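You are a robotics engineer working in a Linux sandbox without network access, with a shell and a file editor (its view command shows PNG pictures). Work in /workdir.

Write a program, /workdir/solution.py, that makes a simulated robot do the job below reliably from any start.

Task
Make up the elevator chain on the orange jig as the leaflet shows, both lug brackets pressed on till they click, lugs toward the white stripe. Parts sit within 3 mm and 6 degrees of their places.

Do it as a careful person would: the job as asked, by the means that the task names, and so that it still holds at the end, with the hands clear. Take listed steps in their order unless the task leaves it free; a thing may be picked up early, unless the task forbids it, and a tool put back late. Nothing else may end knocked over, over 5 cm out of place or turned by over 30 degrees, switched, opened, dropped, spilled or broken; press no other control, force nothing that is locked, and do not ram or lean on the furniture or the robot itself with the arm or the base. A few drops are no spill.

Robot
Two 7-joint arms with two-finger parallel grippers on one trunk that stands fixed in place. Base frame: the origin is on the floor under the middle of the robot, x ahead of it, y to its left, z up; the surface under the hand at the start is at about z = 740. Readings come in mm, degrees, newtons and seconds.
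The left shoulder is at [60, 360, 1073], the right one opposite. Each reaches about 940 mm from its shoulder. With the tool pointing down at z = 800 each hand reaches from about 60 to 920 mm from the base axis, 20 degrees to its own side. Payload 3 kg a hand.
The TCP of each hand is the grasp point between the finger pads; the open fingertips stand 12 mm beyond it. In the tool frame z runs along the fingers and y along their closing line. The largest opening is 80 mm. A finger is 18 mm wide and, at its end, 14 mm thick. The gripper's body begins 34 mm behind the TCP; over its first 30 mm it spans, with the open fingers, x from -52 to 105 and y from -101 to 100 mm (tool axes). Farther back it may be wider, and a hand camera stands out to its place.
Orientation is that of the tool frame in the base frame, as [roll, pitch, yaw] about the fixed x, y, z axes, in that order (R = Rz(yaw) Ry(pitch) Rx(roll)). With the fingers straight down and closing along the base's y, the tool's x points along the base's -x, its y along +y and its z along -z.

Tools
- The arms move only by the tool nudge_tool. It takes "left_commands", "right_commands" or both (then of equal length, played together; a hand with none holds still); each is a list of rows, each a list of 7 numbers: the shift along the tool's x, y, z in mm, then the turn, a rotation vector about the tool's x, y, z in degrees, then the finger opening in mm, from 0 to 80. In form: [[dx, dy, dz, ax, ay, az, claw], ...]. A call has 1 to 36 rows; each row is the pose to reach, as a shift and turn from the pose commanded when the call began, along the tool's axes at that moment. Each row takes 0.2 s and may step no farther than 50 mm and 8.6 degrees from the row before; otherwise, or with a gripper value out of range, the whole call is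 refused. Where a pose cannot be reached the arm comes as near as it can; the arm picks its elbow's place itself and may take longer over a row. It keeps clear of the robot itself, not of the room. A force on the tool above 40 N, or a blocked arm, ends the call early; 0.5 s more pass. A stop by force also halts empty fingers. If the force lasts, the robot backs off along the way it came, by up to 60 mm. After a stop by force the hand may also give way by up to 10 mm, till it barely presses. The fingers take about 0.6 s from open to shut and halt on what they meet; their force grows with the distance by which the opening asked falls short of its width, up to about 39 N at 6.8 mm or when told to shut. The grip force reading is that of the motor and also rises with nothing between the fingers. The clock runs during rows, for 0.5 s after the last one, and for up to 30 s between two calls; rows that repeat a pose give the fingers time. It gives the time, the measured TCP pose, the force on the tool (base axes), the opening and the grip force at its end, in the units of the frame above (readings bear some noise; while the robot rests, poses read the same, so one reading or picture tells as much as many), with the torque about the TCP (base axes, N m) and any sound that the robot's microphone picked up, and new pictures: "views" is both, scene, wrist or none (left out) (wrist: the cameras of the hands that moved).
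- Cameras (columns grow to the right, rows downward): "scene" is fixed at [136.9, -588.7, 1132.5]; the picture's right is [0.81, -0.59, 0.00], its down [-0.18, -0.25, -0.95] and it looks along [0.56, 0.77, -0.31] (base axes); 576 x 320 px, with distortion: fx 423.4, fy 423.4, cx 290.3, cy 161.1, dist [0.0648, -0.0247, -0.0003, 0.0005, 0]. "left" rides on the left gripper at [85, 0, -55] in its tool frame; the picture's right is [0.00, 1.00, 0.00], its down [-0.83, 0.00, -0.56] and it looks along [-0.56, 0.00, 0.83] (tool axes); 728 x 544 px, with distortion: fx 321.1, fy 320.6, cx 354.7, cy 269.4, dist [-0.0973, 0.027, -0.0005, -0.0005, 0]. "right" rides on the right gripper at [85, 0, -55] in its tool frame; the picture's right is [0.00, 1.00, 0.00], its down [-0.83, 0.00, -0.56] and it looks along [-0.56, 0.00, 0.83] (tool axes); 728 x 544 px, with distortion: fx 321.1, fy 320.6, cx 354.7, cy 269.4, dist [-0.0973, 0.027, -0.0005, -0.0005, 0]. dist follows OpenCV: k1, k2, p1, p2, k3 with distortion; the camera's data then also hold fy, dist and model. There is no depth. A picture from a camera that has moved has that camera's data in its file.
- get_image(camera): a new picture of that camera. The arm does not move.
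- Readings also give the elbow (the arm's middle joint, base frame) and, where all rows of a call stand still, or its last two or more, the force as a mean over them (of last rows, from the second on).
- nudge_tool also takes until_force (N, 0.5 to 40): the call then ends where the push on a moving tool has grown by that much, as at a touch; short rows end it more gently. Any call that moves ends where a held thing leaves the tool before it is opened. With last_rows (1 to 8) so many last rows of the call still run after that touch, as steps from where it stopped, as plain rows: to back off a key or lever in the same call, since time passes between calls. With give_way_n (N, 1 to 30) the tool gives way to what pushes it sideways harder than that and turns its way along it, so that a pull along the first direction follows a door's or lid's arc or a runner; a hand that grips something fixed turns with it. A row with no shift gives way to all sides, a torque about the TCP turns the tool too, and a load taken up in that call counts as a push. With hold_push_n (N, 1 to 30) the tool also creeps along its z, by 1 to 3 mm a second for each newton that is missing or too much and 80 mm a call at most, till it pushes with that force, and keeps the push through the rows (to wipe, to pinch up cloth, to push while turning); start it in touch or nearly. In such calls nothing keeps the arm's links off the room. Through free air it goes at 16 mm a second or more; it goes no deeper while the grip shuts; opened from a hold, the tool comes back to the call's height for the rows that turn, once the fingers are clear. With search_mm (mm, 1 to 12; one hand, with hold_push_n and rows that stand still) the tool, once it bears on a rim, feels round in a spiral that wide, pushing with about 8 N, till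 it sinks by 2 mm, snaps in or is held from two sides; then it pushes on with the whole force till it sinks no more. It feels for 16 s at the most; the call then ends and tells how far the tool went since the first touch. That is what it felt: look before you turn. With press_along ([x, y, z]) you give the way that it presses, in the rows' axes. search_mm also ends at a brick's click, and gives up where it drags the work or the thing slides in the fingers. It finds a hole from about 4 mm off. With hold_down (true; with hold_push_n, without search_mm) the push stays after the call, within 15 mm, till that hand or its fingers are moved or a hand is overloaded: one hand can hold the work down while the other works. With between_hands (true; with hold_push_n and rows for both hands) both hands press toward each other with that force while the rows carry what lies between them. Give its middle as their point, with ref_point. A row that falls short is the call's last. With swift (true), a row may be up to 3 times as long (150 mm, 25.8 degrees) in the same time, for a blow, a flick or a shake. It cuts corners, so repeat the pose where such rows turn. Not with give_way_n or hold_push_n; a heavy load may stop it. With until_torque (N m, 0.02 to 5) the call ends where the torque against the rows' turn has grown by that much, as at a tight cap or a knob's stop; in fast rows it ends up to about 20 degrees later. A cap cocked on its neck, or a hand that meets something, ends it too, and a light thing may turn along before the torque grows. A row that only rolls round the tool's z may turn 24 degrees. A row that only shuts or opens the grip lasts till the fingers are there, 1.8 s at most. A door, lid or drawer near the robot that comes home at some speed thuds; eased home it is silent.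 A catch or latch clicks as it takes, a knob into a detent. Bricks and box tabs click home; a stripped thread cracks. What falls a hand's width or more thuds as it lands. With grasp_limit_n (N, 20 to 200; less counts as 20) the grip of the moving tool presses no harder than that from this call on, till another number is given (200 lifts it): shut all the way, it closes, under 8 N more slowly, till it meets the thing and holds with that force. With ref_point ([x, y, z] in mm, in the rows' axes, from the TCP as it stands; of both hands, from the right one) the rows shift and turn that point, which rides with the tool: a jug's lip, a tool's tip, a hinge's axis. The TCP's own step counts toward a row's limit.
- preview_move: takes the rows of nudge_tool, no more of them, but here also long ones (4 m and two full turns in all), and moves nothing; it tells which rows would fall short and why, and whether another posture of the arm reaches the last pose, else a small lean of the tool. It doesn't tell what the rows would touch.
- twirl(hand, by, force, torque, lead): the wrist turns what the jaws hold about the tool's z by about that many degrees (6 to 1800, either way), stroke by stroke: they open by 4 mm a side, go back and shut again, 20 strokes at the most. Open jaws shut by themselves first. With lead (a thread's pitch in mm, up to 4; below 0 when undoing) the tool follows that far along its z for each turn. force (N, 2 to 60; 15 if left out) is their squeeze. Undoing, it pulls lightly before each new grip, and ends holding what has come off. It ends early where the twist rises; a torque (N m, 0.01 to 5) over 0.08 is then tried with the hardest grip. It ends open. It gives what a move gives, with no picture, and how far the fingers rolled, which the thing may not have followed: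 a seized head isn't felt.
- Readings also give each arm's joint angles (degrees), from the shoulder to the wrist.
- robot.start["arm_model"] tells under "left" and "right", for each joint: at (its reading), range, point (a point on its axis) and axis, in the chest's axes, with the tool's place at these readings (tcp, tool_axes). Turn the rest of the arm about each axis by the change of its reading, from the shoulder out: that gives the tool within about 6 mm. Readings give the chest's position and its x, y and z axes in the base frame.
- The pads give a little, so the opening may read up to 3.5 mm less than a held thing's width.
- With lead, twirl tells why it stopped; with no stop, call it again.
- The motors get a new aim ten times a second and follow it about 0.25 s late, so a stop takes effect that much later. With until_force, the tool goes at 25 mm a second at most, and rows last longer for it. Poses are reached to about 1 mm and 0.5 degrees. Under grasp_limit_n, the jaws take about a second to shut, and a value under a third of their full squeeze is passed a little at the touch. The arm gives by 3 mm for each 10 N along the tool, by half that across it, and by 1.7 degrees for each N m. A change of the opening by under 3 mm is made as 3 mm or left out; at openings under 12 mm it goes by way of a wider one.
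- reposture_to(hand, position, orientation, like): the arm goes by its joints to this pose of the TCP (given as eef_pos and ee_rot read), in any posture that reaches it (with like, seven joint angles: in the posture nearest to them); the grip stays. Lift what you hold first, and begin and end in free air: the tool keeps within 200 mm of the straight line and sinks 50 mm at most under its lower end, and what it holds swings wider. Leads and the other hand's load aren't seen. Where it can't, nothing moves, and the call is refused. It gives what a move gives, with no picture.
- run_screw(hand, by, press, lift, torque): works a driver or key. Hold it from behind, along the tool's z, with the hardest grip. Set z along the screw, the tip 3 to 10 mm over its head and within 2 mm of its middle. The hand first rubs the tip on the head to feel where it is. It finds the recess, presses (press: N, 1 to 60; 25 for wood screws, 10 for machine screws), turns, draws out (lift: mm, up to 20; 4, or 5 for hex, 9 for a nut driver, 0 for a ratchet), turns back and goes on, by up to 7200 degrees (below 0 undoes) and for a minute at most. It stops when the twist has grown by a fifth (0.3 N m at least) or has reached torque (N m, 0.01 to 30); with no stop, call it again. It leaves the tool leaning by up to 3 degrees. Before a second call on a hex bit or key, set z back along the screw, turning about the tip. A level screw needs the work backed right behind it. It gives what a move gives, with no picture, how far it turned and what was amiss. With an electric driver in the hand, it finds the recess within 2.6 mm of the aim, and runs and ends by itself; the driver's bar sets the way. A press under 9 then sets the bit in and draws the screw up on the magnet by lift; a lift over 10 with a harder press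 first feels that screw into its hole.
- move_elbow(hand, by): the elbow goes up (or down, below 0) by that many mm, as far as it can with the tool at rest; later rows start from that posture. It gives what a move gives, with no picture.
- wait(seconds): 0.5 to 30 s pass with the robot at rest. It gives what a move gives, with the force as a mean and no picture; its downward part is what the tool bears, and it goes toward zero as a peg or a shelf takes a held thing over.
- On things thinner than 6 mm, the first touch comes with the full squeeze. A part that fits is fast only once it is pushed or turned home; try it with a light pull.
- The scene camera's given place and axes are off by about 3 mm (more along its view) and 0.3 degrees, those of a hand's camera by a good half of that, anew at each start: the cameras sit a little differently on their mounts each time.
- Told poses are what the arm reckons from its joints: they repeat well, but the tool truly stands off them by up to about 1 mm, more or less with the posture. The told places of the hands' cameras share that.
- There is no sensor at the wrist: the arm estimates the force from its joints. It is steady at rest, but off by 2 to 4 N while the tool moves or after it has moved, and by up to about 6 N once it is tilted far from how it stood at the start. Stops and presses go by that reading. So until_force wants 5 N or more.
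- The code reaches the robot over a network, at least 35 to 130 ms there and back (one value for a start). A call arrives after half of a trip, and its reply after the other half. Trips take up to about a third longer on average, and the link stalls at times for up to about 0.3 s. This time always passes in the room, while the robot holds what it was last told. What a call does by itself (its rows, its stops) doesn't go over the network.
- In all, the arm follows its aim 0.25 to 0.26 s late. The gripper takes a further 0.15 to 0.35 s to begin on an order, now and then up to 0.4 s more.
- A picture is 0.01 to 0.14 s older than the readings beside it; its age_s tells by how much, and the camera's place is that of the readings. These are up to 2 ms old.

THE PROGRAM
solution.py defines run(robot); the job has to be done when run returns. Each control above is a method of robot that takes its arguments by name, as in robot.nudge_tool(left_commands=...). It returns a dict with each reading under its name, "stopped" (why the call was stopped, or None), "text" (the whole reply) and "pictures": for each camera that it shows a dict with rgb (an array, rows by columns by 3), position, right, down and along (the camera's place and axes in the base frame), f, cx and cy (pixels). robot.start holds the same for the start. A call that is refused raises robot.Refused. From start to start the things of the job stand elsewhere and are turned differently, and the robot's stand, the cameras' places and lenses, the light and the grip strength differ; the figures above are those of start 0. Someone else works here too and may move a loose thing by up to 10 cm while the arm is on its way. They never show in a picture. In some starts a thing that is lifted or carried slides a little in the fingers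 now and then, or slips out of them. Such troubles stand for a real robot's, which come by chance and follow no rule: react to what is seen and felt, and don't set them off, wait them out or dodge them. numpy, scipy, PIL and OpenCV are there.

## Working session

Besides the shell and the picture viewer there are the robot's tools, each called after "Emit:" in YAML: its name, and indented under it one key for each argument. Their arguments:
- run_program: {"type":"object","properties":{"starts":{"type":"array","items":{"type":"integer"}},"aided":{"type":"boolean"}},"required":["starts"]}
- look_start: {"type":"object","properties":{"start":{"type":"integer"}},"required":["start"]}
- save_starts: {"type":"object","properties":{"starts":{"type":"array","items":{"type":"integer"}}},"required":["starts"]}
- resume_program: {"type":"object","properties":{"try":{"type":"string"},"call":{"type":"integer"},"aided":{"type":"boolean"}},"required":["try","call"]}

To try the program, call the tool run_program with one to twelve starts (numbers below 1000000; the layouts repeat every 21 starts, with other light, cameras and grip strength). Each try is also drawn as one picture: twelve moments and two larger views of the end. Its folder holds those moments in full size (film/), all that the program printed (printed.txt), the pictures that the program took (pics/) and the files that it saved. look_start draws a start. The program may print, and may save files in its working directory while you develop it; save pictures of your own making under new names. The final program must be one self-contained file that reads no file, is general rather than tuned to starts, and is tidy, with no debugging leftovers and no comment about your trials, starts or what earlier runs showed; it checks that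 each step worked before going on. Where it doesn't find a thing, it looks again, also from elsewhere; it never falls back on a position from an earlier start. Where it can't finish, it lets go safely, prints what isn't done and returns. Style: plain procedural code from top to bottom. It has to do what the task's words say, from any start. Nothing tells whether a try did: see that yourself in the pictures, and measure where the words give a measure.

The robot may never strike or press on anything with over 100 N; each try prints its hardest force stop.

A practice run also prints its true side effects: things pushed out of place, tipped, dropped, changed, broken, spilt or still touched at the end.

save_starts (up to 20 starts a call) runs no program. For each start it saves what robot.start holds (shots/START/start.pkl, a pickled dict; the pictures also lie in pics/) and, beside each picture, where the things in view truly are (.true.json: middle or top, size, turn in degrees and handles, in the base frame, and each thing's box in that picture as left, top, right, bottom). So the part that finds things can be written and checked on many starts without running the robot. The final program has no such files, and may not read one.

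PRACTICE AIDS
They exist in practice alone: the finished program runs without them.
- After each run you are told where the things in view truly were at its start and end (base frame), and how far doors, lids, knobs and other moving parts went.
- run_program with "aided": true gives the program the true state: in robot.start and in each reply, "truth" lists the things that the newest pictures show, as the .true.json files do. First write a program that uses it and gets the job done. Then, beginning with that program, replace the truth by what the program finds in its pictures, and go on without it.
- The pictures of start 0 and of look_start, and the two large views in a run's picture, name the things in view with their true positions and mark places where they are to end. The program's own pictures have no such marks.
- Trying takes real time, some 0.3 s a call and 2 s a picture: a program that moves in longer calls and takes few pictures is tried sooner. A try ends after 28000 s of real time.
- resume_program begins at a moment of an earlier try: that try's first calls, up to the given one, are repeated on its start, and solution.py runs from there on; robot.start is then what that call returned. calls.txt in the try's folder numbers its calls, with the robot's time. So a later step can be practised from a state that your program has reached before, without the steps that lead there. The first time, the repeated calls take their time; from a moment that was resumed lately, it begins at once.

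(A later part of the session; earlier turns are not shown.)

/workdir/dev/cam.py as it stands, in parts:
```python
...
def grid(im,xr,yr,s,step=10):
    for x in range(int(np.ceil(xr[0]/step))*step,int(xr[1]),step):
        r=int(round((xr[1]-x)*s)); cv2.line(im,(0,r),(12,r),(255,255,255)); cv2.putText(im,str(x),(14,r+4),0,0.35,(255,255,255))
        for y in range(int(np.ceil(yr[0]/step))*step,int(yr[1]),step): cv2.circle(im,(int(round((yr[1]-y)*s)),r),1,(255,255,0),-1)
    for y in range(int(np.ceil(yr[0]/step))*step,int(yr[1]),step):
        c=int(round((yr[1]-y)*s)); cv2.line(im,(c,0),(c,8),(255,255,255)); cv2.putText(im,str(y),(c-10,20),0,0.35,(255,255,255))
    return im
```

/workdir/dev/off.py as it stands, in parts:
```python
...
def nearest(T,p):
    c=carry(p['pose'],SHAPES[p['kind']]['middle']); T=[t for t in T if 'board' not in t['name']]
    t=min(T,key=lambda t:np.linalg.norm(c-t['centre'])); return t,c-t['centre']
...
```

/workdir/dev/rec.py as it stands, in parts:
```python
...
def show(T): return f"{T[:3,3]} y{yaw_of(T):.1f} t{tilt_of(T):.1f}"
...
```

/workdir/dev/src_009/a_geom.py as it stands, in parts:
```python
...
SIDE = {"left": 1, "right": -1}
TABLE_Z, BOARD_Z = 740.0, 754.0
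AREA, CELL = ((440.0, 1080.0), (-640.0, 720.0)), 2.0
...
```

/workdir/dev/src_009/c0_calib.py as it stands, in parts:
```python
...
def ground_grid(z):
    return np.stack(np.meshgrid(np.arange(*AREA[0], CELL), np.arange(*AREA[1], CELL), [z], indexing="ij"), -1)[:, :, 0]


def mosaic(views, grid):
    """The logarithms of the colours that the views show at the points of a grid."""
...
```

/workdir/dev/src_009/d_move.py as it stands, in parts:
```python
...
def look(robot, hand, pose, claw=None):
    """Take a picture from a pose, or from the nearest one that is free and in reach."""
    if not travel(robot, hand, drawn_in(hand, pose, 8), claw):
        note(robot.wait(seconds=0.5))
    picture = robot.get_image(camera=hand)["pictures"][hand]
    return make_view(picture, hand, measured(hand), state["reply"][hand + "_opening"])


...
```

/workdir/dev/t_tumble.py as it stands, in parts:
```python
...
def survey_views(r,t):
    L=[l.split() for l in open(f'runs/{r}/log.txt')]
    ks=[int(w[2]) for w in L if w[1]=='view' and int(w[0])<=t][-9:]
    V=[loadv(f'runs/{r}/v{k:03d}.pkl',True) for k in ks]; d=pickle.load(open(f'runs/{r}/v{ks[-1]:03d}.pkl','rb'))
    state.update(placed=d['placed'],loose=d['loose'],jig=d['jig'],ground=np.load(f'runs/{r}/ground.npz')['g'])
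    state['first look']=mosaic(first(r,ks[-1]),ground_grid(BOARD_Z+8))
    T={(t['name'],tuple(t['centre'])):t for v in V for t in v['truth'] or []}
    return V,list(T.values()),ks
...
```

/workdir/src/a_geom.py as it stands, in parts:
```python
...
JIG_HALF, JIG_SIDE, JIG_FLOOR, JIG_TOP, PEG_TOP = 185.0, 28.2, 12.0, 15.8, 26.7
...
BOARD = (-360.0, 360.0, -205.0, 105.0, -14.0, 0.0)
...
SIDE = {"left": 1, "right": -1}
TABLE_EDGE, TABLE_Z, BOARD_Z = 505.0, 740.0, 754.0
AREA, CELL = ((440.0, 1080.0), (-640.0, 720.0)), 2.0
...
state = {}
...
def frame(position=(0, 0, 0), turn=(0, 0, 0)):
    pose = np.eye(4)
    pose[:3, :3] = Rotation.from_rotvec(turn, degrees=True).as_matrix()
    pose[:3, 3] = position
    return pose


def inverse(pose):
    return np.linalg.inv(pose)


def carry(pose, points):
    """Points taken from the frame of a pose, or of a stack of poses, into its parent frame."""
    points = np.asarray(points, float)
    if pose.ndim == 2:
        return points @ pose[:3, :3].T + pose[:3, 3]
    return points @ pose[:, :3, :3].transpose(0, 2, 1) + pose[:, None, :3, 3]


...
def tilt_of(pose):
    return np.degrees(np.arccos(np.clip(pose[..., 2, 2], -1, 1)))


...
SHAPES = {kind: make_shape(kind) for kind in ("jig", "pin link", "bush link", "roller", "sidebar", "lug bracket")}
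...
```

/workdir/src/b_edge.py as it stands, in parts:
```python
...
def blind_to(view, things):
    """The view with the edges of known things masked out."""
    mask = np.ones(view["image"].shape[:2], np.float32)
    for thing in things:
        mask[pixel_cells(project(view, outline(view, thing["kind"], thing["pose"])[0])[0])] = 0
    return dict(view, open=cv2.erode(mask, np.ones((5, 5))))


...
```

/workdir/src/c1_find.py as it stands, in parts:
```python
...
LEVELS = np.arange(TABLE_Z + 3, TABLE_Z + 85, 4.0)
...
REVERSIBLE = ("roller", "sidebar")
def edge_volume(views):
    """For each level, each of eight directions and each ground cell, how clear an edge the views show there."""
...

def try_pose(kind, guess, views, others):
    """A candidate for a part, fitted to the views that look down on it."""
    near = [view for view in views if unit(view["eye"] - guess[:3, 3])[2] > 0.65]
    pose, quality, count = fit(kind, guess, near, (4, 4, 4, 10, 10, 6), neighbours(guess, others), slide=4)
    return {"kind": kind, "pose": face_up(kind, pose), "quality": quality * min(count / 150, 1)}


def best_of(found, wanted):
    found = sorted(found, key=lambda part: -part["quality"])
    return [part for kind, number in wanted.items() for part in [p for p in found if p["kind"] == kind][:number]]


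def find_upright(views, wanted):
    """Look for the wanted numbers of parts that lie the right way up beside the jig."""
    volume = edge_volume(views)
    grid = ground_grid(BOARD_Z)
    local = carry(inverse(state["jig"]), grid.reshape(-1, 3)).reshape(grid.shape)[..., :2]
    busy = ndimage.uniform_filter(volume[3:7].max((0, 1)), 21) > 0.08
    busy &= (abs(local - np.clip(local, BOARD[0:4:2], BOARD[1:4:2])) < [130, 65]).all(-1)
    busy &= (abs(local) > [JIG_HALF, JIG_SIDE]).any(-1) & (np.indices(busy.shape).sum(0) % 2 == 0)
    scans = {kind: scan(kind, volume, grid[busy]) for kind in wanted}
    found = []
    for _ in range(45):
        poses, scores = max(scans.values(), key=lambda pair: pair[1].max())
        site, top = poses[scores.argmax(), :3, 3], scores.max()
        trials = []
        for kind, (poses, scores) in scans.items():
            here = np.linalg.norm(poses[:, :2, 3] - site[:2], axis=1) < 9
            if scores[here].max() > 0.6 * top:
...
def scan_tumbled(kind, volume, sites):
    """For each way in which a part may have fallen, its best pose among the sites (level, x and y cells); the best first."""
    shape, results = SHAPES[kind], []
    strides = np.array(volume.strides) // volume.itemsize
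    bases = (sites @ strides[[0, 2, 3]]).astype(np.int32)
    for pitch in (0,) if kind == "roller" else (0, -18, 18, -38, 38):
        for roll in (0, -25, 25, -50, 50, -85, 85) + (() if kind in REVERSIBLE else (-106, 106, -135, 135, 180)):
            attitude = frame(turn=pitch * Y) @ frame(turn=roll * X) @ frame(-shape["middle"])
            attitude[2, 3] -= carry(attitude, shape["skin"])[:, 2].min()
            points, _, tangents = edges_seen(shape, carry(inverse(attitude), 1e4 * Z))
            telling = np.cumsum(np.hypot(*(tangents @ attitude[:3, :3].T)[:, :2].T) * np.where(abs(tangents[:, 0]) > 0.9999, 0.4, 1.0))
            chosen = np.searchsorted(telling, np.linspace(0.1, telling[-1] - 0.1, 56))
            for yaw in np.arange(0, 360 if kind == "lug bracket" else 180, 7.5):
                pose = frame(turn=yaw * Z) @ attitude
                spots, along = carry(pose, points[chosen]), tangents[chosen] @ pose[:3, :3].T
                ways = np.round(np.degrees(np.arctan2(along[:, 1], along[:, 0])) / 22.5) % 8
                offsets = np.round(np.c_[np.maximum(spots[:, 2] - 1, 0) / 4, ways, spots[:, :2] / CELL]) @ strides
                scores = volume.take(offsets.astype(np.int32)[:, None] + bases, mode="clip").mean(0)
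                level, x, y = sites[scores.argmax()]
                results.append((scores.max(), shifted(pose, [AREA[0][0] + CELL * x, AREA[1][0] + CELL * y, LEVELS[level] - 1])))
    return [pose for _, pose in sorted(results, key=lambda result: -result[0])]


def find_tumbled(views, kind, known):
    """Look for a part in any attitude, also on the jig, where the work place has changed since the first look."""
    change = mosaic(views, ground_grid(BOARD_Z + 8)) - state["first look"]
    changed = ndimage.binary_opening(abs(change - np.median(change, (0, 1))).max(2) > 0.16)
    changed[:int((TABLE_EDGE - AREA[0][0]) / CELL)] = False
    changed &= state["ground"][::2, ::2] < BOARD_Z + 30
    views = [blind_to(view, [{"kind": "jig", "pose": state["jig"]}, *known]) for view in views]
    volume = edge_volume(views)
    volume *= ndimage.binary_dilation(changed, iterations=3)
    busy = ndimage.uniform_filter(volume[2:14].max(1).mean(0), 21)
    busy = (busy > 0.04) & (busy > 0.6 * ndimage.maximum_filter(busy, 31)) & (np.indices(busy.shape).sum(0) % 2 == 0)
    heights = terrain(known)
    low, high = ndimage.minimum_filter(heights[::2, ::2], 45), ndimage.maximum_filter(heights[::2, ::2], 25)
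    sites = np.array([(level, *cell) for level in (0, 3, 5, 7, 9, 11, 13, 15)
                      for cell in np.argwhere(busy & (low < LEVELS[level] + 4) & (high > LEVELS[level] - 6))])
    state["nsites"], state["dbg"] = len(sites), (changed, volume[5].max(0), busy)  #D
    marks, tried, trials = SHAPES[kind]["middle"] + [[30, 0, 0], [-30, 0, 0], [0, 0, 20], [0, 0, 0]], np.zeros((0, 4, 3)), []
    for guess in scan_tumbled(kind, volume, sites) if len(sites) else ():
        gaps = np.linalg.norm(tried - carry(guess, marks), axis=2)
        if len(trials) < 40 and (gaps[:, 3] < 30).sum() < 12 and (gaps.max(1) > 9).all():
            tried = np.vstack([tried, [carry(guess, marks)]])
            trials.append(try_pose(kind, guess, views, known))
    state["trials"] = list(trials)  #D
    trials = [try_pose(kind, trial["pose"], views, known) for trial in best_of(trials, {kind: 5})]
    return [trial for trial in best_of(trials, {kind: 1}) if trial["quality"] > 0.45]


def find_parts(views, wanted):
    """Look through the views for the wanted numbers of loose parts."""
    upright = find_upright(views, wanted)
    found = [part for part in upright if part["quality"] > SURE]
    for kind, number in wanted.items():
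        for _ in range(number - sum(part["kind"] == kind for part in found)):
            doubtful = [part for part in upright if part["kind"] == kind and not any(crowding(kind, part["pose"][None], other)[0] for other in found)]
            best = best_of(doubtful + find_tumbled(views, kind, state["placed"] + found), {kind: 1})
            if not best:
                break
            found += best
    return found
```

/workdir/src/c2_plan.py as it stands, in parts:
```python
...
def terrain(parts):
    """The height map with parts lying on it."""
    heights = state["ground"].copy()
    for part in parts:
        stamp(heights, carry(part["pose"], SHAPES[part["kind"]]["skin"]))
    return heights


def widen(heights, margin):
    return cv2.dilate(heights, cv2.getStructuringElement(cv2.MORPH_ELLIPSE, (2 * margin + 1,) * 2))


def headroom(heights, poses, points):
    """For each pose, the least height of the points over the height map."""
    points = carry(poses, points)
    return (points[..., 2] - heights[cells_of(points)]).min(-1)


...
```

View /workdir/pics/sheet.png

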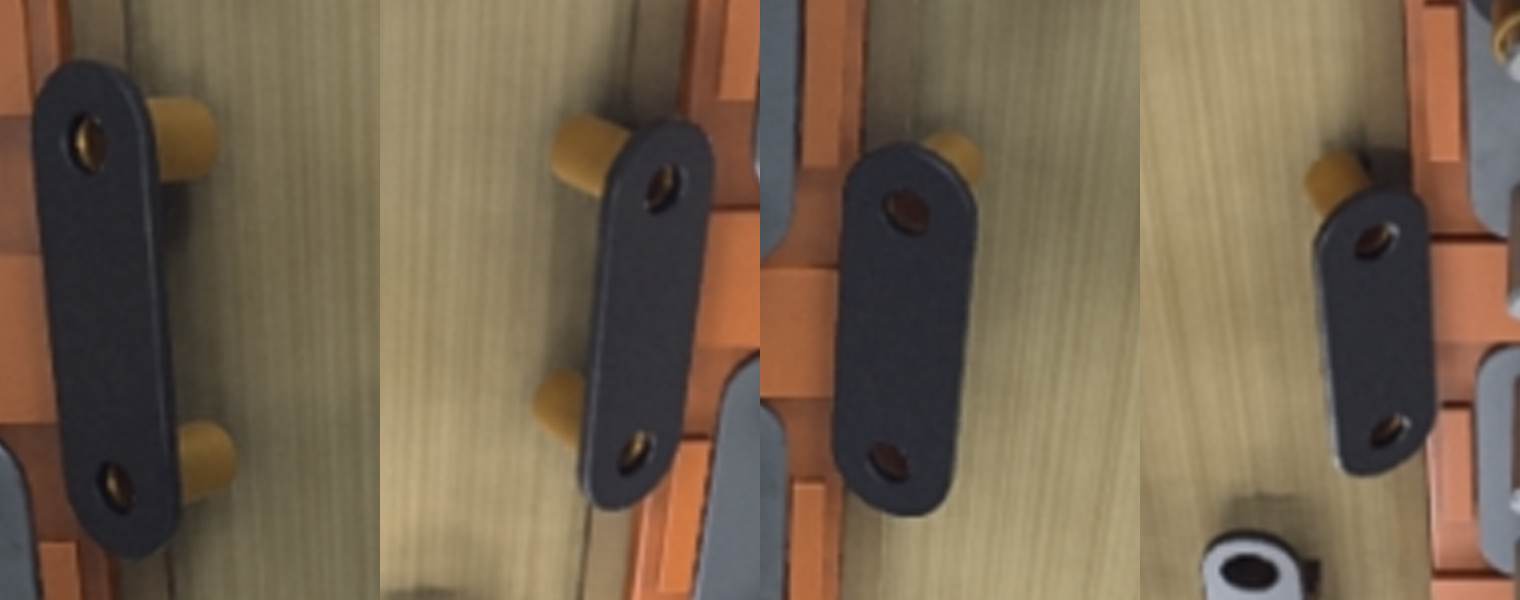

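```bash
cd /workdir; cat > dev/t_dbg.py <<'E'
import sys; A=sys.argv[1:]; __name__='x'
exec(open('/workdir/dev/t_tumble.py').read())
V,T,ks=survey_views('009_start1',331)
known=[p for p in state['loose'] if abs(p['pose'][0,3]-568)>5 or p['kind']!='bush link']+state['placed']
B=[blind_to(v,[dict(kind='jig',pose=state['jig'])]+known) for v in V]
for roll in (149,-149):
    P=frame([727,-65,769],-90*Z)@frame(turn=roll*X)@frame(-SHAPES['bush link']['middle'])
    for W in (V,B):
        t=try_pose('bush link',P,W,known); print(roll,show(t['pose']),t['quality'])
    if roll==149 or t['quality']>best['quality']: best=t
_s=scan_tumbled
def scan_tumbled(*a):
    t0=time.time(); R=_s(*a); print('scan',time.time()-t0); pts=[[30,0,0],[-30,0,0],[0,0,26]]
    d=[min(np.linalg.norm(carry(p@frame(turn=f*Z),pts)-carry(best['pose'],pts),axis=1).max() for f in (0,180)) for p in R]
    print([(i,round(x,1)) for i,x in enumerate(d) if x<12][:10]); 
    for p in R[:6]: print(show(p))
    return R
t0=time.time(); print(find_tumbled(V,'bush link',known),time.time()-t0)
print([(round(float(p['quality']),2),int(np.linalg.norm(nearest(T,p)[1])),int(tilt_of(p['pose']))) for p in state['trials']])
E
export OMP_NUM_THREADS=1; python3 dev/t_dbg.py
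```

```text
149 [734.23 -65.63 780.55] yaw -90.1 tilt 149.8 0.7514110489425998
149 [734.23 -65.63 780.54] yaw -90.1 tilt 149.8 0.7436424978587384
-149 [722.15 -66.59 776.89] yaw -89.2 tilt 139.9 0.23797840602988032
-149 [722.08 -66.56 776.94] yaw -89.2 tilt 140.1 0.23828850985254868
scan 6.034869432449341
[(30, np.float64(4.4)), (70, np.float64(9.5)), (78, np.float64(9.5)), (121, np.float64(8.3)), (136, np.float64(10.5))]
[565.17  34.   757.09] yaw 90.0 tilt 106.0
[720.7  -62.   768.49] yaw 90.0 tilt 85.0
[569.13  45.45 766.89] yaw 97.5 tilt 105.2
[698.   301.17 757.09] yaw 0.0 tilt 106.0
[569.13  30.55 766.9 ] yaw 82.5 tilt 105.2
[714.77 -62.62 786.31] yaw 82.5 tilt 85.2
[] 16.510205030441284
[(0.37, 74, 110), (0.38, 5, 95), (0.29, 63, 110), (0.22, 177, 106), (0.25, 67, 105), (0.28, 12, 86), (0.18, 159, 87), (0.3, 11, 91), (0.28, 15, 108), (0.33, 9, 82), (0.23, 156, 87), (0.16, 161, 89), (0.33, 24, 91), (0.29, 25, 84), (0.19, 183, 102), (0.31, 22, 96), (0.26, 32, 85), (0.3, 170, 86), (0.28, 22, 84), (0.28, 29, 105), (0.29, 37, 90), (0.32, 21, 95), (0.42, 7, 177), (0.19, 174, 92), (0.16, 164, 92), (0.23, 164, 86), (0.19, 167, 92), (0.31, 25, 107), (0.29, 37, 83), (0.24, 169, 95), (0.23, 166, 92), (0.18, 180, 100), (0.23, 58, 107), (0.25, 35, 84), (0.27, 27, 80), (0.15, 150, 89), (0.26, 25, 106), (0.18, 173, 101), (0.19, 173, 91), (0.29, 29, 88)]
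```

```bash
cd /workdir; python3 - <<'E'
c='src/c1_find.py'
s=open(c).read()
i=s.index('def find_tumbled'); j=s.index('def find_parts')
s=s[:i]+'''def find_tumbled(views, kind, known):
    """Look for a part in any attitude, also on the jig, where the work place has changed since the first look."""
    change = mosaic(views, ground_grid(BOARD_Z + 8)) - state["first look"]
    changed = ndimage.binary_opening(abs(change - np.median(change, (0, 1))).max(2) > 0.16)
    changed = ndimage.binary_dilation(changed, iterations=4) & near_board(150, 55, 60)
    views = [blind_to(view, [{"kind": "jig", "pose": state["jig"]}, *known]) for view in views]
    volume = edge_volume(views)
    volume *= changed
    rounded = ndimage.uniform_filter(volume[2:14, [1, 2, 3, 5, 6, 7]].max(1).mean(0), 45)
    busy = changed & (rounded > 0.12 * rounded.max()) & (np.indices(changed.shape).sum(0) % 2 == 0)
    heights = terrain(known)
    low, high = ndimage.minimum_filter(heights[::2, ::2], 45), ndimage.maximum_filter(heights[::2, ::2], 25)
    sites = np.array([(level, *cell) for level in (0, 3, 5, 7, 9, 11, 13, 15)
                      for cell in np.argwhere(busy & (low < LEVELS[level] + 4) & (high > LEVELS[level] - 6))])
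    state["nsites"], state["dbg"] = len(sites), (changed, volume[5].max(0), busy)  #D
    marks, tried, trials = SHAPES[kind]["middle"] + [[30, 0, 0], [-30, 0, 0], [0, 0, 25], [0, 0, 0]], np.zeros((0, 4, 3)), []
    heights, points = widen(heights, 3), SHAPES[kind]["skin"][::10]
    for guess in scan_tumbled(kind, volume, sites) if len(sites) else ():
        gaps = np.linalg.norm(tried - carry(guess, marks), axis=2)
        if headroom(heights, guess, points) < 6 and (gaps.max(1) > 8).all() and (gaps[:, 2:].max(1) < 16).sum() < 6:
            tried = np.vstack([tried, [carry(guess, marks)]])
            trials.append(try_pose(kind, guess, views, known))
            if len(trials) > 90 or trials[-1]["quality"] > 0.66:
                break
    state["trials"] = list(trials)  #D
    trials = [try_pose(kind, trial["pose"], views, known) for trial in best_of(trials, {kind: 6})]
    return best_of([trial for trial in trials if trial["quality"] > 0.45 and headroom(heights, trial["pose"], points) < 3], {kind: 1})


'''+s[j:]
s=s.replace('(0, -25, 25, -50, 50, -85, 85) + (() if kind in REVERSIBLE else (-106, 106, -135, 135, 180))','(0, -22, 22, -45, 45, -66, 66, -87, 87) + (() if kind in REVERSIBLE else (-106, 106, -132, 132, -155, 155, 180))')
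s=s.replace('''    busy &= (abs(local - np.clip(local, BOARD[0:4:2], BOARD[1:4:2])) < [130, 65]).all(-1)
    busy &= (abs(local) > [JIG_HALF, JIG_SIDE]).any(-1) & (np.indices(busy.shape).sum(0) % 2 == 0)
''','''    busy &= near_board(130, 65, 65) & (abs(local) > [JIG_HALF, JIG_SIDE]).any(-1) & (np.indices(busy.shape).sum(0) % 2 == 0)
''')
s=s.replace('''    local = carry(inverse(state["jig"]), grid.reshape(-1, 3)).reshape(grid.shape)[..., :2]
    busy = nd''','''    local = carry(inverse(state["jig"]), grid)[..., :2]
    busy = nd''')
s=s.replace('''def try_pose(''','''def near_board(aside, before, behind):
    """Which ground cells lie on the board or within some margins of it."""
    local = carry(inverse(state["jig"]), ground_grid(BOARD_Z))[..., :2]
    return ((local > np.subtract(BOARD[0:4:2], (aside, before))) & (local < np.add(BOARD[1:4:2], (aside, behind)))).all(-1)


def try_pose(''')
open(c,'w').write(s)
g='src/a_geom.py'
s=open(g).read(); s=s.replace('TABLE_EDGE, TABLE_Z, BOARD_Z = 505.0, 740.0, 754.0','TABLE_Z, BOARD_Z = 740.0, 754.0'); open(g,'w').write(s)
E
export OMP_NUM_THREADS=1; python3 dev/t_tumble.py 009_start1@331 009_start1@397 009_start1@463 & python3 dev/t_tumble.py 009_start4@234 009_start4@637 009_start1@609; wait
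```

```text
009_start4@234 31 time 48.9 sites 12876 found 14 of 14
   bush link [841.8  220.69 769.26] yaw 107.1 tilt 107.3 0.73 bush link [830.0, 217.0, 765.0] 108 [-0.4  -0.02  0.29]
   trials [(0.73, 0, 107)] [0]
009_start4@637 86 time 71.4 sites 40626 found 12 of 12
   bush link [841.77 220.93 770.46] yaw 107.2 tilt 107.5 0.7 bush link [830.0, 217.0, 765.0] 108 [-0.4   0.22  1.44]
   trials [(0.69, 1, 107)] [0]
009_start1@609 74 time 63.4 sites 22295 found 12 of 12
   bush link [731.75 -66.46 774.95] yaw 90.3 tilt 125.2 0.71 bush link [720.0, -67.0, 767.0] 125 [0.84 0.52 0.26]
   trials [(0.71, 1, 125)] [3]
009_start1@331 39 time 58.4 sites 22222 found 13 of 13
   bush link [734.24 -65.62 780.53] yaw 89.9 tilt 149.7 0.74 bush link [727.0, -65.0, 769.0] 149 [ 0.51 -0.57 -0.  ]
   trials [(0.74, 0, 149)] [0]
009_start1@397 48 time 80.6 sites 51983 found 13 of 13
   bush link [734.12 -65.48 780.72] yaw 89.8 tilt 150.1 0.75 bush link [727.0, -65.0, 769.0] 149 [ 0.46 -0.45  0.15]
   trials [(0.75, 0, 150)] [0]
009_start1@463 57 time 83.4 sites 46607 found 13 of 13
   bush link [734.19 -65.26 780.53] yaw 89.9 tilt 150.1 0.74 bush link [727.0, -65.0, 769.0] 149 [ 0.53 -0.23 -0.04]
   trials [(0.74, 0, 150)] [0]
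```

```bash
cd /workdir && wc -l src/*.py && cat build.sh && cat src/a_geom.py src/b_edge.py
```

```text
  257 src/a_geom.py
  143 src/b_edge.py
   65 src/c0_calib.py
  219 src/c1_find.py
  230 src/c2_plan.py
  131 src/d_move.py
  335 src/e_job.py
 1380 total
#!/bin/bash
cd /workdir
if [ "$1" = final ]; then cat src/[a-z]*.py | grep -v '  #D$' > solution.py; else cat src/[a-z]*.py dev/rec.py $1 > solution.py; fi
python3 -c "import ast;ast.parse(open('solution.py').read())" && wc -l solution.py
"""Make up the elevator chain on the orange jig.

Parts are found and measured by fitting their outlines to the hand cameras' pictures.
Poses are 4 x 4 matrices in the base frame; lengths are in mm and angles in degrees.
A part's own frame sits in the middle of its underside, with x along it and z up.
"""
from functools import cache

import cv2
import numpy as np
from scipy import ndimage
from scipy.spatial.transform import Rotation

# The parts' sizes.
PITCH = 63.5
HALF = PITCH / 2
PLATE_R, PLATE_T = 14.55, 4.0
PIN_R, PIN_TOP = 4.6, 37.8
BUSH_R, BUSH_BORE, BUSH_TOP = 7.45, 4.9, 26.7
ROLLER_R, ROLLER_BORE, ROLLER_TOP = 19.6, 8.0, 18.0
LUG_HALF, LUG_Y, LUG_TOP = 21.8, 12.55, 29.5
JIG_HALF, JIG_SIDE, JIG_FLOOR, JIG_TOP, PEG_TOP = 185.0, 28.2, 12.0, 15.8, 26.7
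POCKET_HALF, RAIL_HALF, RAIL_Y, RAIL_TOP, STRIPE_Y, STRIPE_TOP = 47.0, 21.8, 19.45, 15.2, 23.15, 16.3
BAR_BORE, LUG_BORE, PLATE_BEVEL = 8.15, 5.1, 1.35
BOARD = (-360.0, 360.0, -205.0, 105.0, -14.0, 0.0)
RACK_TOP = 12.0

# The robot.
SIDE = {"left": 1, "right": -1}
TABLE_Z, BOARD_Z = 740.0, 754.0
AREA, CELL = ((440.0, 1080.0), (-640.0, 720.0)), 2.0
TIP, FULL_STRETCH = 12.0, 719.0
X, Y, Z = np.eye(3)

state = {}


class Setback(Exception):
    """A step went wrong, so the parts have to be looked for again."""


class Stuck(Exception):
    """The job can't be finished."""


# ---------------------------------------------------------------- geometry

def frame(position=(0, 0, 0), turn=(0, 0, 0)):
    pose = np.eye(4)
    pose[:3, :3] = Rotation.from_rotvec(turn, degrees=True).as_matrix()
    pose[:3, 3] = position
    return pose


def inverse(pose):
    return np.linalg.inv(pose)


def carry(pose, points):
    """Points taken from the frame of a pose, or of a stack of poses, into its parent frame."""
    points = np.asarray(points, float)
    if pose.ndim == 2:
        return points @ pose[:3, :3].T + pose[:3, 3]
    return points @ pose[:, :3, :3].transpose(0, 2, 1) + pose[:, None, :3, 3]


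def shifted(pose, shift):
    return frame(shift) @ pose


def turn_of(pose):
    return Rotation.from_matrix(pose[..., :3, :3]).as_rotvec(degrees=True)


def unit(vectors):
    return vectors / (np.linalg.norm(vectors, axis=-1, keepdims=True) + 1e-12)


def wrap(angle):
    return (angle + 180) % 360 - 180


def yaw_of(pose):
    return np.degrees(np.arctan2(pose[..., 1, 0], pose[..., 0, 0]))


def tilt_of(pose):
    return np.degrees(np.arccos(np.clip(pose[..., 2, 2], -1, 1)))


def tool_pose(position, yaw=0.0, lean=0.0):
    """Fingers down; at yaw 0 the camera looks ahead, and a lean raises its gaze."""
    return frame(position, yaw * Z) @ frame(turn=(180 - lean) * Y)


# ---------------------------------------------------------------- shapes of the things
# An edge sample is a row of: the bevel's centre (3), the normals of the two faces that
# meet there (3 + 3), the bevel's radius, and whether it also shows as a crease.

def edge(corners, first, second, bevel=0.0, crease=1.0):
    corners, first, second = np.broadcast_arrays(corners, first, second)
    extra = np.tile([bevel, crease], (len(corners), 1))
    return np.hstack([corners - bevel * (first + second), first, second, extra])


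def between(start, end, step=2.5):
    count = max(2, int(np.linalg.norm(np.subtract(end, start)) / step))
    return np.linspace(start, end, 2 * count + 1)[1::2]


def spokes(radius, start=0, end=360, step=1.8):
    angles = np.radians(between([start], [end], np.degrees(step / radius)))
    return np.cos(angles) * X + np.sin(angles) * Y


def ring_edges(x, radius, z, up, outward=1, bevel=0.0):
    ways = spokes(radius)
    return edge(radius * ways + [x, 0, z], up * Z, outward * ways, bevel)


def post_edges(x, radius, bottom, top):
    """The top rim, the foot and the flanks of an upright cylinder."""
    axis = between([x, 0, bottom + 1], [x, 0, top - 1.5])
    flanks = [edge(axis + radius * (a + b), a, b, radius, 0.0) for a in (X, -X) for b in (Y, -Y)]
    return flanks + [ring_edges(x, radius, top, 1), ring_edges(x, radius, bottom, 1 if bottom else -1)]


def plate_edges():
    rows = []
    for z, up in ((0, -Z), (PLATE_T, Z)):
        for side in (-1, 1):
            ways = side * spokes(PLATE_R, -90, 90, 2.5)
            rows.append(edge(PLATE_R * ways + [side * HALF, 0, z], up, ways, PLATE_BEVEL))
            flank = between([-HALF, side * PLATE_R, z], [HALF, side * PLATE_R, z])
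            rows.append(edge(flank, up, side * Y, PLATE_BEVEL))
    return rows


def lid_edges(box, bevel=0.0):
    """The four edges round the top of a box."""
    x0, x1, y0, y1, _, z = box
    sides = [((x0, y0), (x1, y0), -Y), ((x0, y1), (x1, y1), Y), ((x0, y0), (x0, y1), -X), ((x1, y0), (x1, y1), X)]
    return [edge(between([*a, z], [*b, z], 3.0), Z, way, bevel) for a, b, way in sides]


def skin(shape, step):
    """Points that cover a shape's surface, with their normals."""
    rows = []
    for x0, x1, y0, y1, z0, z1 in shape["boxes"]:
        spans = [np.linspace(a, b, int((b - a) / step) + 2) for a, b in ((x0, x1), (y0, y1), (z0, z1))]
        for axis in range(3):
            for end, way in ((0, -1), (-1, 1)):
                face = [span[[end]] if k == axis else span for k, span in enumerate(spans)]
                points = np.stack(np.meshgrid(*face), -1).reshape(-1, 3)
                rows.append(np.hstack([points, np.tile(way * np.eye(3)[axis], (len(points), 1))]))
    for x, radius, z0, z1 in shape["posts"]:
        ways = spokes(radius, step=step)
        rows += [np.hstack([radius * ways + [x, 0, z], ways]) for z in np.linspace(z0, z1, int((z1 - z0) / step) + 2)]
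        for r in np.arange(radius, 0.3, -step):
            ways = spokes(r, step=step)
            rows += [np.hstack([r * ways + [x, 0, z], 0 * ways + up]) for z, up in ((z0, -Z), (z1, Z))]
    rows = np.vstack(rows)
    for x, radius in shape["holes"]:
        rows = rows[np.hypot(rows[:, 0] - x, rows[:, 1]) > radius]
    return rows[:, :3], rows[:, 3:]


def make_shape(kind):
    """Boxes, upright posts and through holes that make up a thing, and its edges."""
    boxes, posts, holes, edges = [], [], [], []
    if kind == "jig":
        inner, outer = PITCH - POCKET_HALF, PITCH + POCKET_HALF
        boxes = [(a, b, -JIG_SIDE, STRIPE_Y, 0, JIG_TOP) for a, b in ((-JIG_HALF, -outer), (-inner, inner), (outer, JIG_HALF))]
        boxes += [(x - RAIL_HALF, x + RAIL_HALF, y - 4, y + 4, 0, RAIL_TOP) for x in (-PITCH, PITCH) for y in (-RAIL_Y, RAIL_Y)]
        edges = [row for box in boxes for row in lid_edges(box) if row[0, 1] < STRIPE_Y - 1]
        boxes += [(-JIG_HALF, JIG_HALF, STRIPE_Y, JIG_SIDE, 0, STRIPE_TOP), (-JIG_HALF, JIG_HALF, -JIG_SIDE, JIG_SIDE, 0, JIG_FLOOR)]
        edges += lid_edges(boxes[-2])[:2]
        for x in (-5 * HALF, 5 * HALF):
            posts.append((x, PIN_R, JIG_TOP, PEG_TOP))
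            edges += post_edges(x, PIN_R, JIG_TOP, PEG_TOP)
    elif kind == "roller":
        posts, holes = [(0, ROLLER_R, 0, ROLLER_TOP)], [(0, ROLLER_BORE)]
        edges = post_edges(0, ROLLER_R, 0, ROLLER_TOP)
        edges += [ring_edges(0, ROLLER_BORE, z, up, -1) for z, up in ((0, -1), (ROLLER_TOP, 1))]
    else:
        boxes, edges = [(-HALF, HALF, -PLATE_R, PLATE_R, 0, PLATE_T)], plate_edges()
        radius, top, bore = {"pin link": (PIN_R, PIN_TOP, 0), "bush link": (BUSH_R, BUSH_TOP, BUSH_BORE),
                             "sidebar": (0, PLATE_T, BAR_BORE), "lug bracket": (0, PLATE_T, LUG_BORE)}[kind]
        for x in (-HALF, HALF):
            posts.append((x, PLATE_R, 0, PLATE_T))
            if radius:
                posts.append((x, radius, PLATE_T, top))
                edges += post_edges(x, radius, PLATE_T, top)
            if bore:
                holes.append((x, bore))
                edges += [ring_edges(x, bore, z, up, -1, 0.5) for z, up in ((0, -1), (top, 1))]
        if kind == "lug bracket":
            boxes.append((-LUG_HALF, LUG_HALF, LUG_Y - 2, LUG_Y + 2, PLATE_T, LUG_TOP))
            edges += lid_edges(boxes[-1], 0.6)
            edges.append(edge(between([-LUG_HALF, LUG_Y - 2, PLATE_T], [LUG_HALF, LUG_Y - 2, PLATE_T]), Z, -Y))
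            for a in (X, -X):
                for b in (Y, -Y):
                    corner = LUG_HALF * a + 2 * b + LUG_Y * Y
                    edges.append(edge(between(corner + 5 * Z, corner + (LUG_TOP - 2) * Z), a, b, 0.6))
    shape = {"boxes": boxes, "posts": posts, "holes": holes, "edges": np.vstack(edges)}
    shape["skin"] = skin(shape, 1.0)[0]
    shape["middle"] = Z * shape["skin"][:, 2].max() / 2
    return shape


SHAPES = {kind: make_shape(kind) for kind in ("jig", "pin link", "bush link", "roller", "sidebar", "lug bracket")}


def finger_boxes(opening):
    """The two fingers as boxes in the tool frame."""
    steps = [(9, 0, 14, -6, TIP), (10, 9, 19, -13, -6), (11, 11, 23, -20, -13), (11, 11, 27, -34, -20)]
    return [(-w, w, *sorted((side * (opening / 2 + a), side * (opening / 2 + b))), z0, z1)
            for w, a, b, z0, z1 in steps for side in (-1, 1)]


HAND_BOXES = [(-24, 24, -102, 102, -100, -34), (-53, -24, -17, 17, -82, -42), (72, 110, -15, 15, -84, -45), (24, 72, -6, 6, -98, -66)]


def block(boxes):
    return {"boxes": boxes, "posts": [], "holes": []}


def hidden(shape, points, eye):
    """Which points the shape hides from the eye; all in the shape's own frame."""
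    ways = unit(eye - points)
    ways[np.abs(ways) < 1e-9] = 1e-9

    def slab(low, high, axis):
        a, b = (low - points[:, axis]) / ways[:, axis], (high - points[:, axis]) / ways[:, axis]
        return np.minimum(a, b), np.maximum(a, b)

    def off_axis(x, along):
        return np.hypot(points[:, 0] + along * ways[:, 0] - x, points[:, 1] + along * ways[:, 1])

    def solid(enter, leave):
        blocked = leave > enter
        for x, radius in shape["holes"]:
            blocked &= np.maximum(off_axis(x, enter), off_axis(x, leave)) > radius
        return blocked

    result = np.zeros(len(points), bool)
    for x, radius, z0, z1 in shape["posts"]:
        enter, leave = slab(z0, z1, 2)
        enter = np.maximum(enter, 0)
        nearest = ((x - points[:, 0]) * ways[:, 0] - points[:, 1] * ways[:, 1]) / (ways[:, 0] ** 2 + ways[:, 1] ** 2)
        result |= solid(enter, leave) & (off_axis(x, np.clip(nearest, enter, leave)) < radius)
    for box in shape["boxes"]:
        (a0, a1), (b0, b1), (c0, c1) = (slab(box[2 * axis], box[2 * axis + 1], axis) for axis in range(3))
        result |= solid(np.maximum(np.maximum(a0, b0), np.maximum(c0, 0)), np.minimum(np.minimum(a1, b1), c1))
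    return result


# ---------------------------------------------------------------- pictures and edge fitting

def aim_view(view):
    """Set a view's camera pose from its tool pose and the hand's camera mount."""
    view["camera"] = view["tool"] @ state["mount"][view["hand"]]
    view["eye"] = view["camera"][:3, 3]
    view["to_camera"] = inverse(view["camera"])
    return view


def make_view(picture, hand, tool, opening):
    return aim_view({"lens": picture, "hand": hand, "tool": tool, "held": [], "fingers": block(finger_boxes(opening + 3) + finger_boxes(opening)[:2]),
                     "image": cv2.GaussianBlur(np.sqrt(picture["rgb"].astype(np.float32) + 15), (0, 0), 0.7)})


def project(view, points):
    """Pixels of points, and whether they fall into the picture."""
    lens = view["lens"]
    local = carry(view["to_camera"], points)
    depth = np.maximum(local[..., 2], 1.0)
    x, y = np.clip(local[..., 0] / depth, -2, 2), np.clip(local[..., 1] / depth, -2, 2)
    k1, k2, p1, p2, k3 = lens["dist"]
    r2 = x * x + y * y
    gain = 1 + r2 * (k1 + r2 * (k2 + r2 * k3))
    u = lens["f"] * (x * gain + 2 * p1 * x * y + p2 * (r2 + 2 * x * x)) + lens["cx"]
    v = lens["fy"] * (y * gain + p1 * (r2 + 2 * y * y) + 2 * p2 * x * y) + lens["cy"]
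    rows, columns = lens["rgb"].shape[:2]
    return np.stack([u, v], -1), (local[..., 2] > 20) & (u > 4) & (u < columns - 5) & (v > 4) & (v < rows - 32)


def sample(image, pixels, method=cv2.INTER_LINEAR):
    pixels = pixels.astype(np.float32)
    return cv2.remap(image, pixels[..., 0], pixels[..., 1], method, borderMode=cv2.BORDER_REPLICATE)


def unhidden(view, points, others):
    """Which points are hidden neither by the fingers nor by the other things."""
    free = np.ones(len(points), bool)
    for shape, pose in [(view["fingers"], view["tool"])] + [(SHAPES[o["kind"]], o["pose"]) for o in [*others, *view["held"]]]:
        back = inverse(pose)
        free &= ~hidden(shape, carry(back, points), carry(back, view["eye"]))
    return free


def edges_seen(shape, eye):
    """The points of a shape's edges that show to an eye, points just outside them, and the edges' directions."""
    rows = shape["edges"]
    centre, first, second, bevel, crease = rows[:, :3], rows[:, 3:6], rows[:, 6:9], rows[:, 9:10], rows[:, 10]
    sight = eye - centre
    a, b = (first * sight).sum(1, keepdims=True), (second * sight).sum(1, keepdims=True)
    contour = a * b < 0
    outward = unit(np.where(contour, abs(b) * first + abs(a) * second, first + second))
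    points = centre + bevel * outward
    probes = points + 0.75 * outward
    keep = np.flatnonzero(contour[:, 0] | ((a[:, 0] > 0) & (crease > 0)))
    keep = keep[~hidden(shape, probes[keep], eye)]
    return points[keep], probes[keep], np.cross(first[keep], second[keep])


def outline(view, kind, pose, others=()):
    """The points of a thing's edges that a view shows, and the edges' directions there."""
    points, probes, tangents = edges_seen(SHAPES[kind], carry(inverse(pose), view["eye"]))
    points = carry(pose, points)
    pixels, shown = project(view, points)
    shown &= unhidden(view, carry(pose, probes), others)
    if "open" in view:
        shown[shown] = view["open"][pixel_cells(pixels[shown])] > 0
    return points[shown], tangents[shown] @ pose[:3, :3].T


def pixel_cells(pixels):
    return tuple(np.round(pixels[:, ::-1]).astype(int).T)


def blind_to(view, things):
    """The view with the edges of known things masked out."""
    mask = np.ones(view["image"].shape[:2], np.float32)
    for thing in things:
        mask[pixel_cells(project(view, outline(view, thing["kind"], thing["pose"])[0])[0])] = 0
    return dict(view, open=cv2.erode(mask, np.ones((5, 5))))


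def match_edges(view, points, tangents, reach, slide=0):
    """For each edge point, the offset in pixels to the picture's edge, that edge's weight, and the
    offset's gradient with respect to the point. The outline may first slide as a whole to its best fit."""
    across = unit(np.cross(tangents, view["eye"] - points))
    pixels, ahead, aside = project(view, np.stack([points, points + 0.1 * tangents, points + 0.1 * across]))[0]
    along = unit(ahead - pixels)
    normal = np.stack([-along[:, 1], along[:, 0]], -1)
    gradient = across * 10 * ((aside - pixels) * normal).sum(1, keepdims=True)
    steps = np.arange(-reach - slide - 1, reach + slide + 1.01, 0.5)
    comb = pixels[:, None] + normal[:, None] * steps[:, None]
    profile = sum(sample(view["image"], comb + k * along[:, None], cv2.INTER_CUBIC) for k in (-1, 0, 1)) / 3
    slope = np.linalg.norm(profile[:, 2:] - profile[:, :-2], axis=2)
    before, at, after, steps = slope[:, :-2], slope[:, 1:-1], slope[:, 2:], steps[2:-2]
    shifts = np.mgrid[-slide:slide + 1, -slide:slide + 1].reshape(2, -1)
    expected = normal @ shifts[:, np.hypot(*shifts) <= slide]
    support = np.sqrt(np.take_along_axis(at, np.round(2 * (expected - steps[0])).astype(int), 1))
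    expected = expected[:, [support.sum(0).argmax()]]
    merit = np.where((at >= before) & (at >= after), np.sqrt(at), 0) * np.exp(-((steps - expected) / reach) ** 2)
    best = np.arange(len(points)), merit.argmax(1)
    before, at, after = before[best], at[best], after[best]
    offset = steps[best[1]] + 0.25 * np.clip((before - after) / np.minimum(before - 2 * at + after, -1e-9), -1, 1)
    return offset, (merit[best] > 0) * at ** 2 / (at ** 2 + 0.25 ** 2), gradient


def motion_columns(gradient, points, pose):
    """How edge offsets change with a shift and a turn of the points in the axes of a pose."""
    return np.hstack([gradient @ pose[:3, :3], np.radians(np.cross(points - pose[:3, 3], gradient) @ pose[:3, :3])])


def robust_solve(columns, offsets, weights, scale, stiffness, strain):
    """The least squares step that shrugs off outliers, with springs toward the first guess."""
    step = np.zeros(columns.shape[1])
    for _ in range(4):
        trust = 0.5 * weights / (1 + ((offsets - columns @ step) / scale) ** 2)
        step = np.linalg.solve((columns.T * trust) @ columns + np.diag(stiffness), columns.T @ (trust * offsets) - stiffness * strain)
    return step


def fit(kind, guess, views, spread, others=(), slide=0, reaches=(5, 4, 3, 2, 2)):
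    """Refine a pose; spread is how far off the guess may be, along and about the thing's own axes.
    Gives the pose, the share of its outline that the pictures bear out, and the outline's length."""
    middle = frame(SHAPES[kind]["middle"])
    start = pose = guess @ middle
    quality = count = 0
    for reach in reaches:
        found = []
        for view in views:
            points, tangents = outline(view, kind, pose @ inverse(middle), others)
            if len(points) > 10:
                offsets, weights, gradient = match_edges(view, points, tangents, reach, 0 if count else slide)
                found.append((motion_columns(gradient, points, pose), offsets, weights))
        if not found:
            return guess, 0.0, 0
        columns, offsets, weights = (np.concatenate(part) for part in zip(*found))
        moved = inverse(start) @ pose
        step = robust_solve(columns, offsets, weights, 0.35 * reach, 1 / np.square(spread), np.r_[moved[:3, 3], turn_of(moved)])
        pose = pose @ frame(step[:3], step[3:])
        quality, count = np.mean(weights * np.exp(-(offsets - columns @ step) ** 2 / 1.2)), len(offsets)
    return pose @ inverse(middle), quality, count
```

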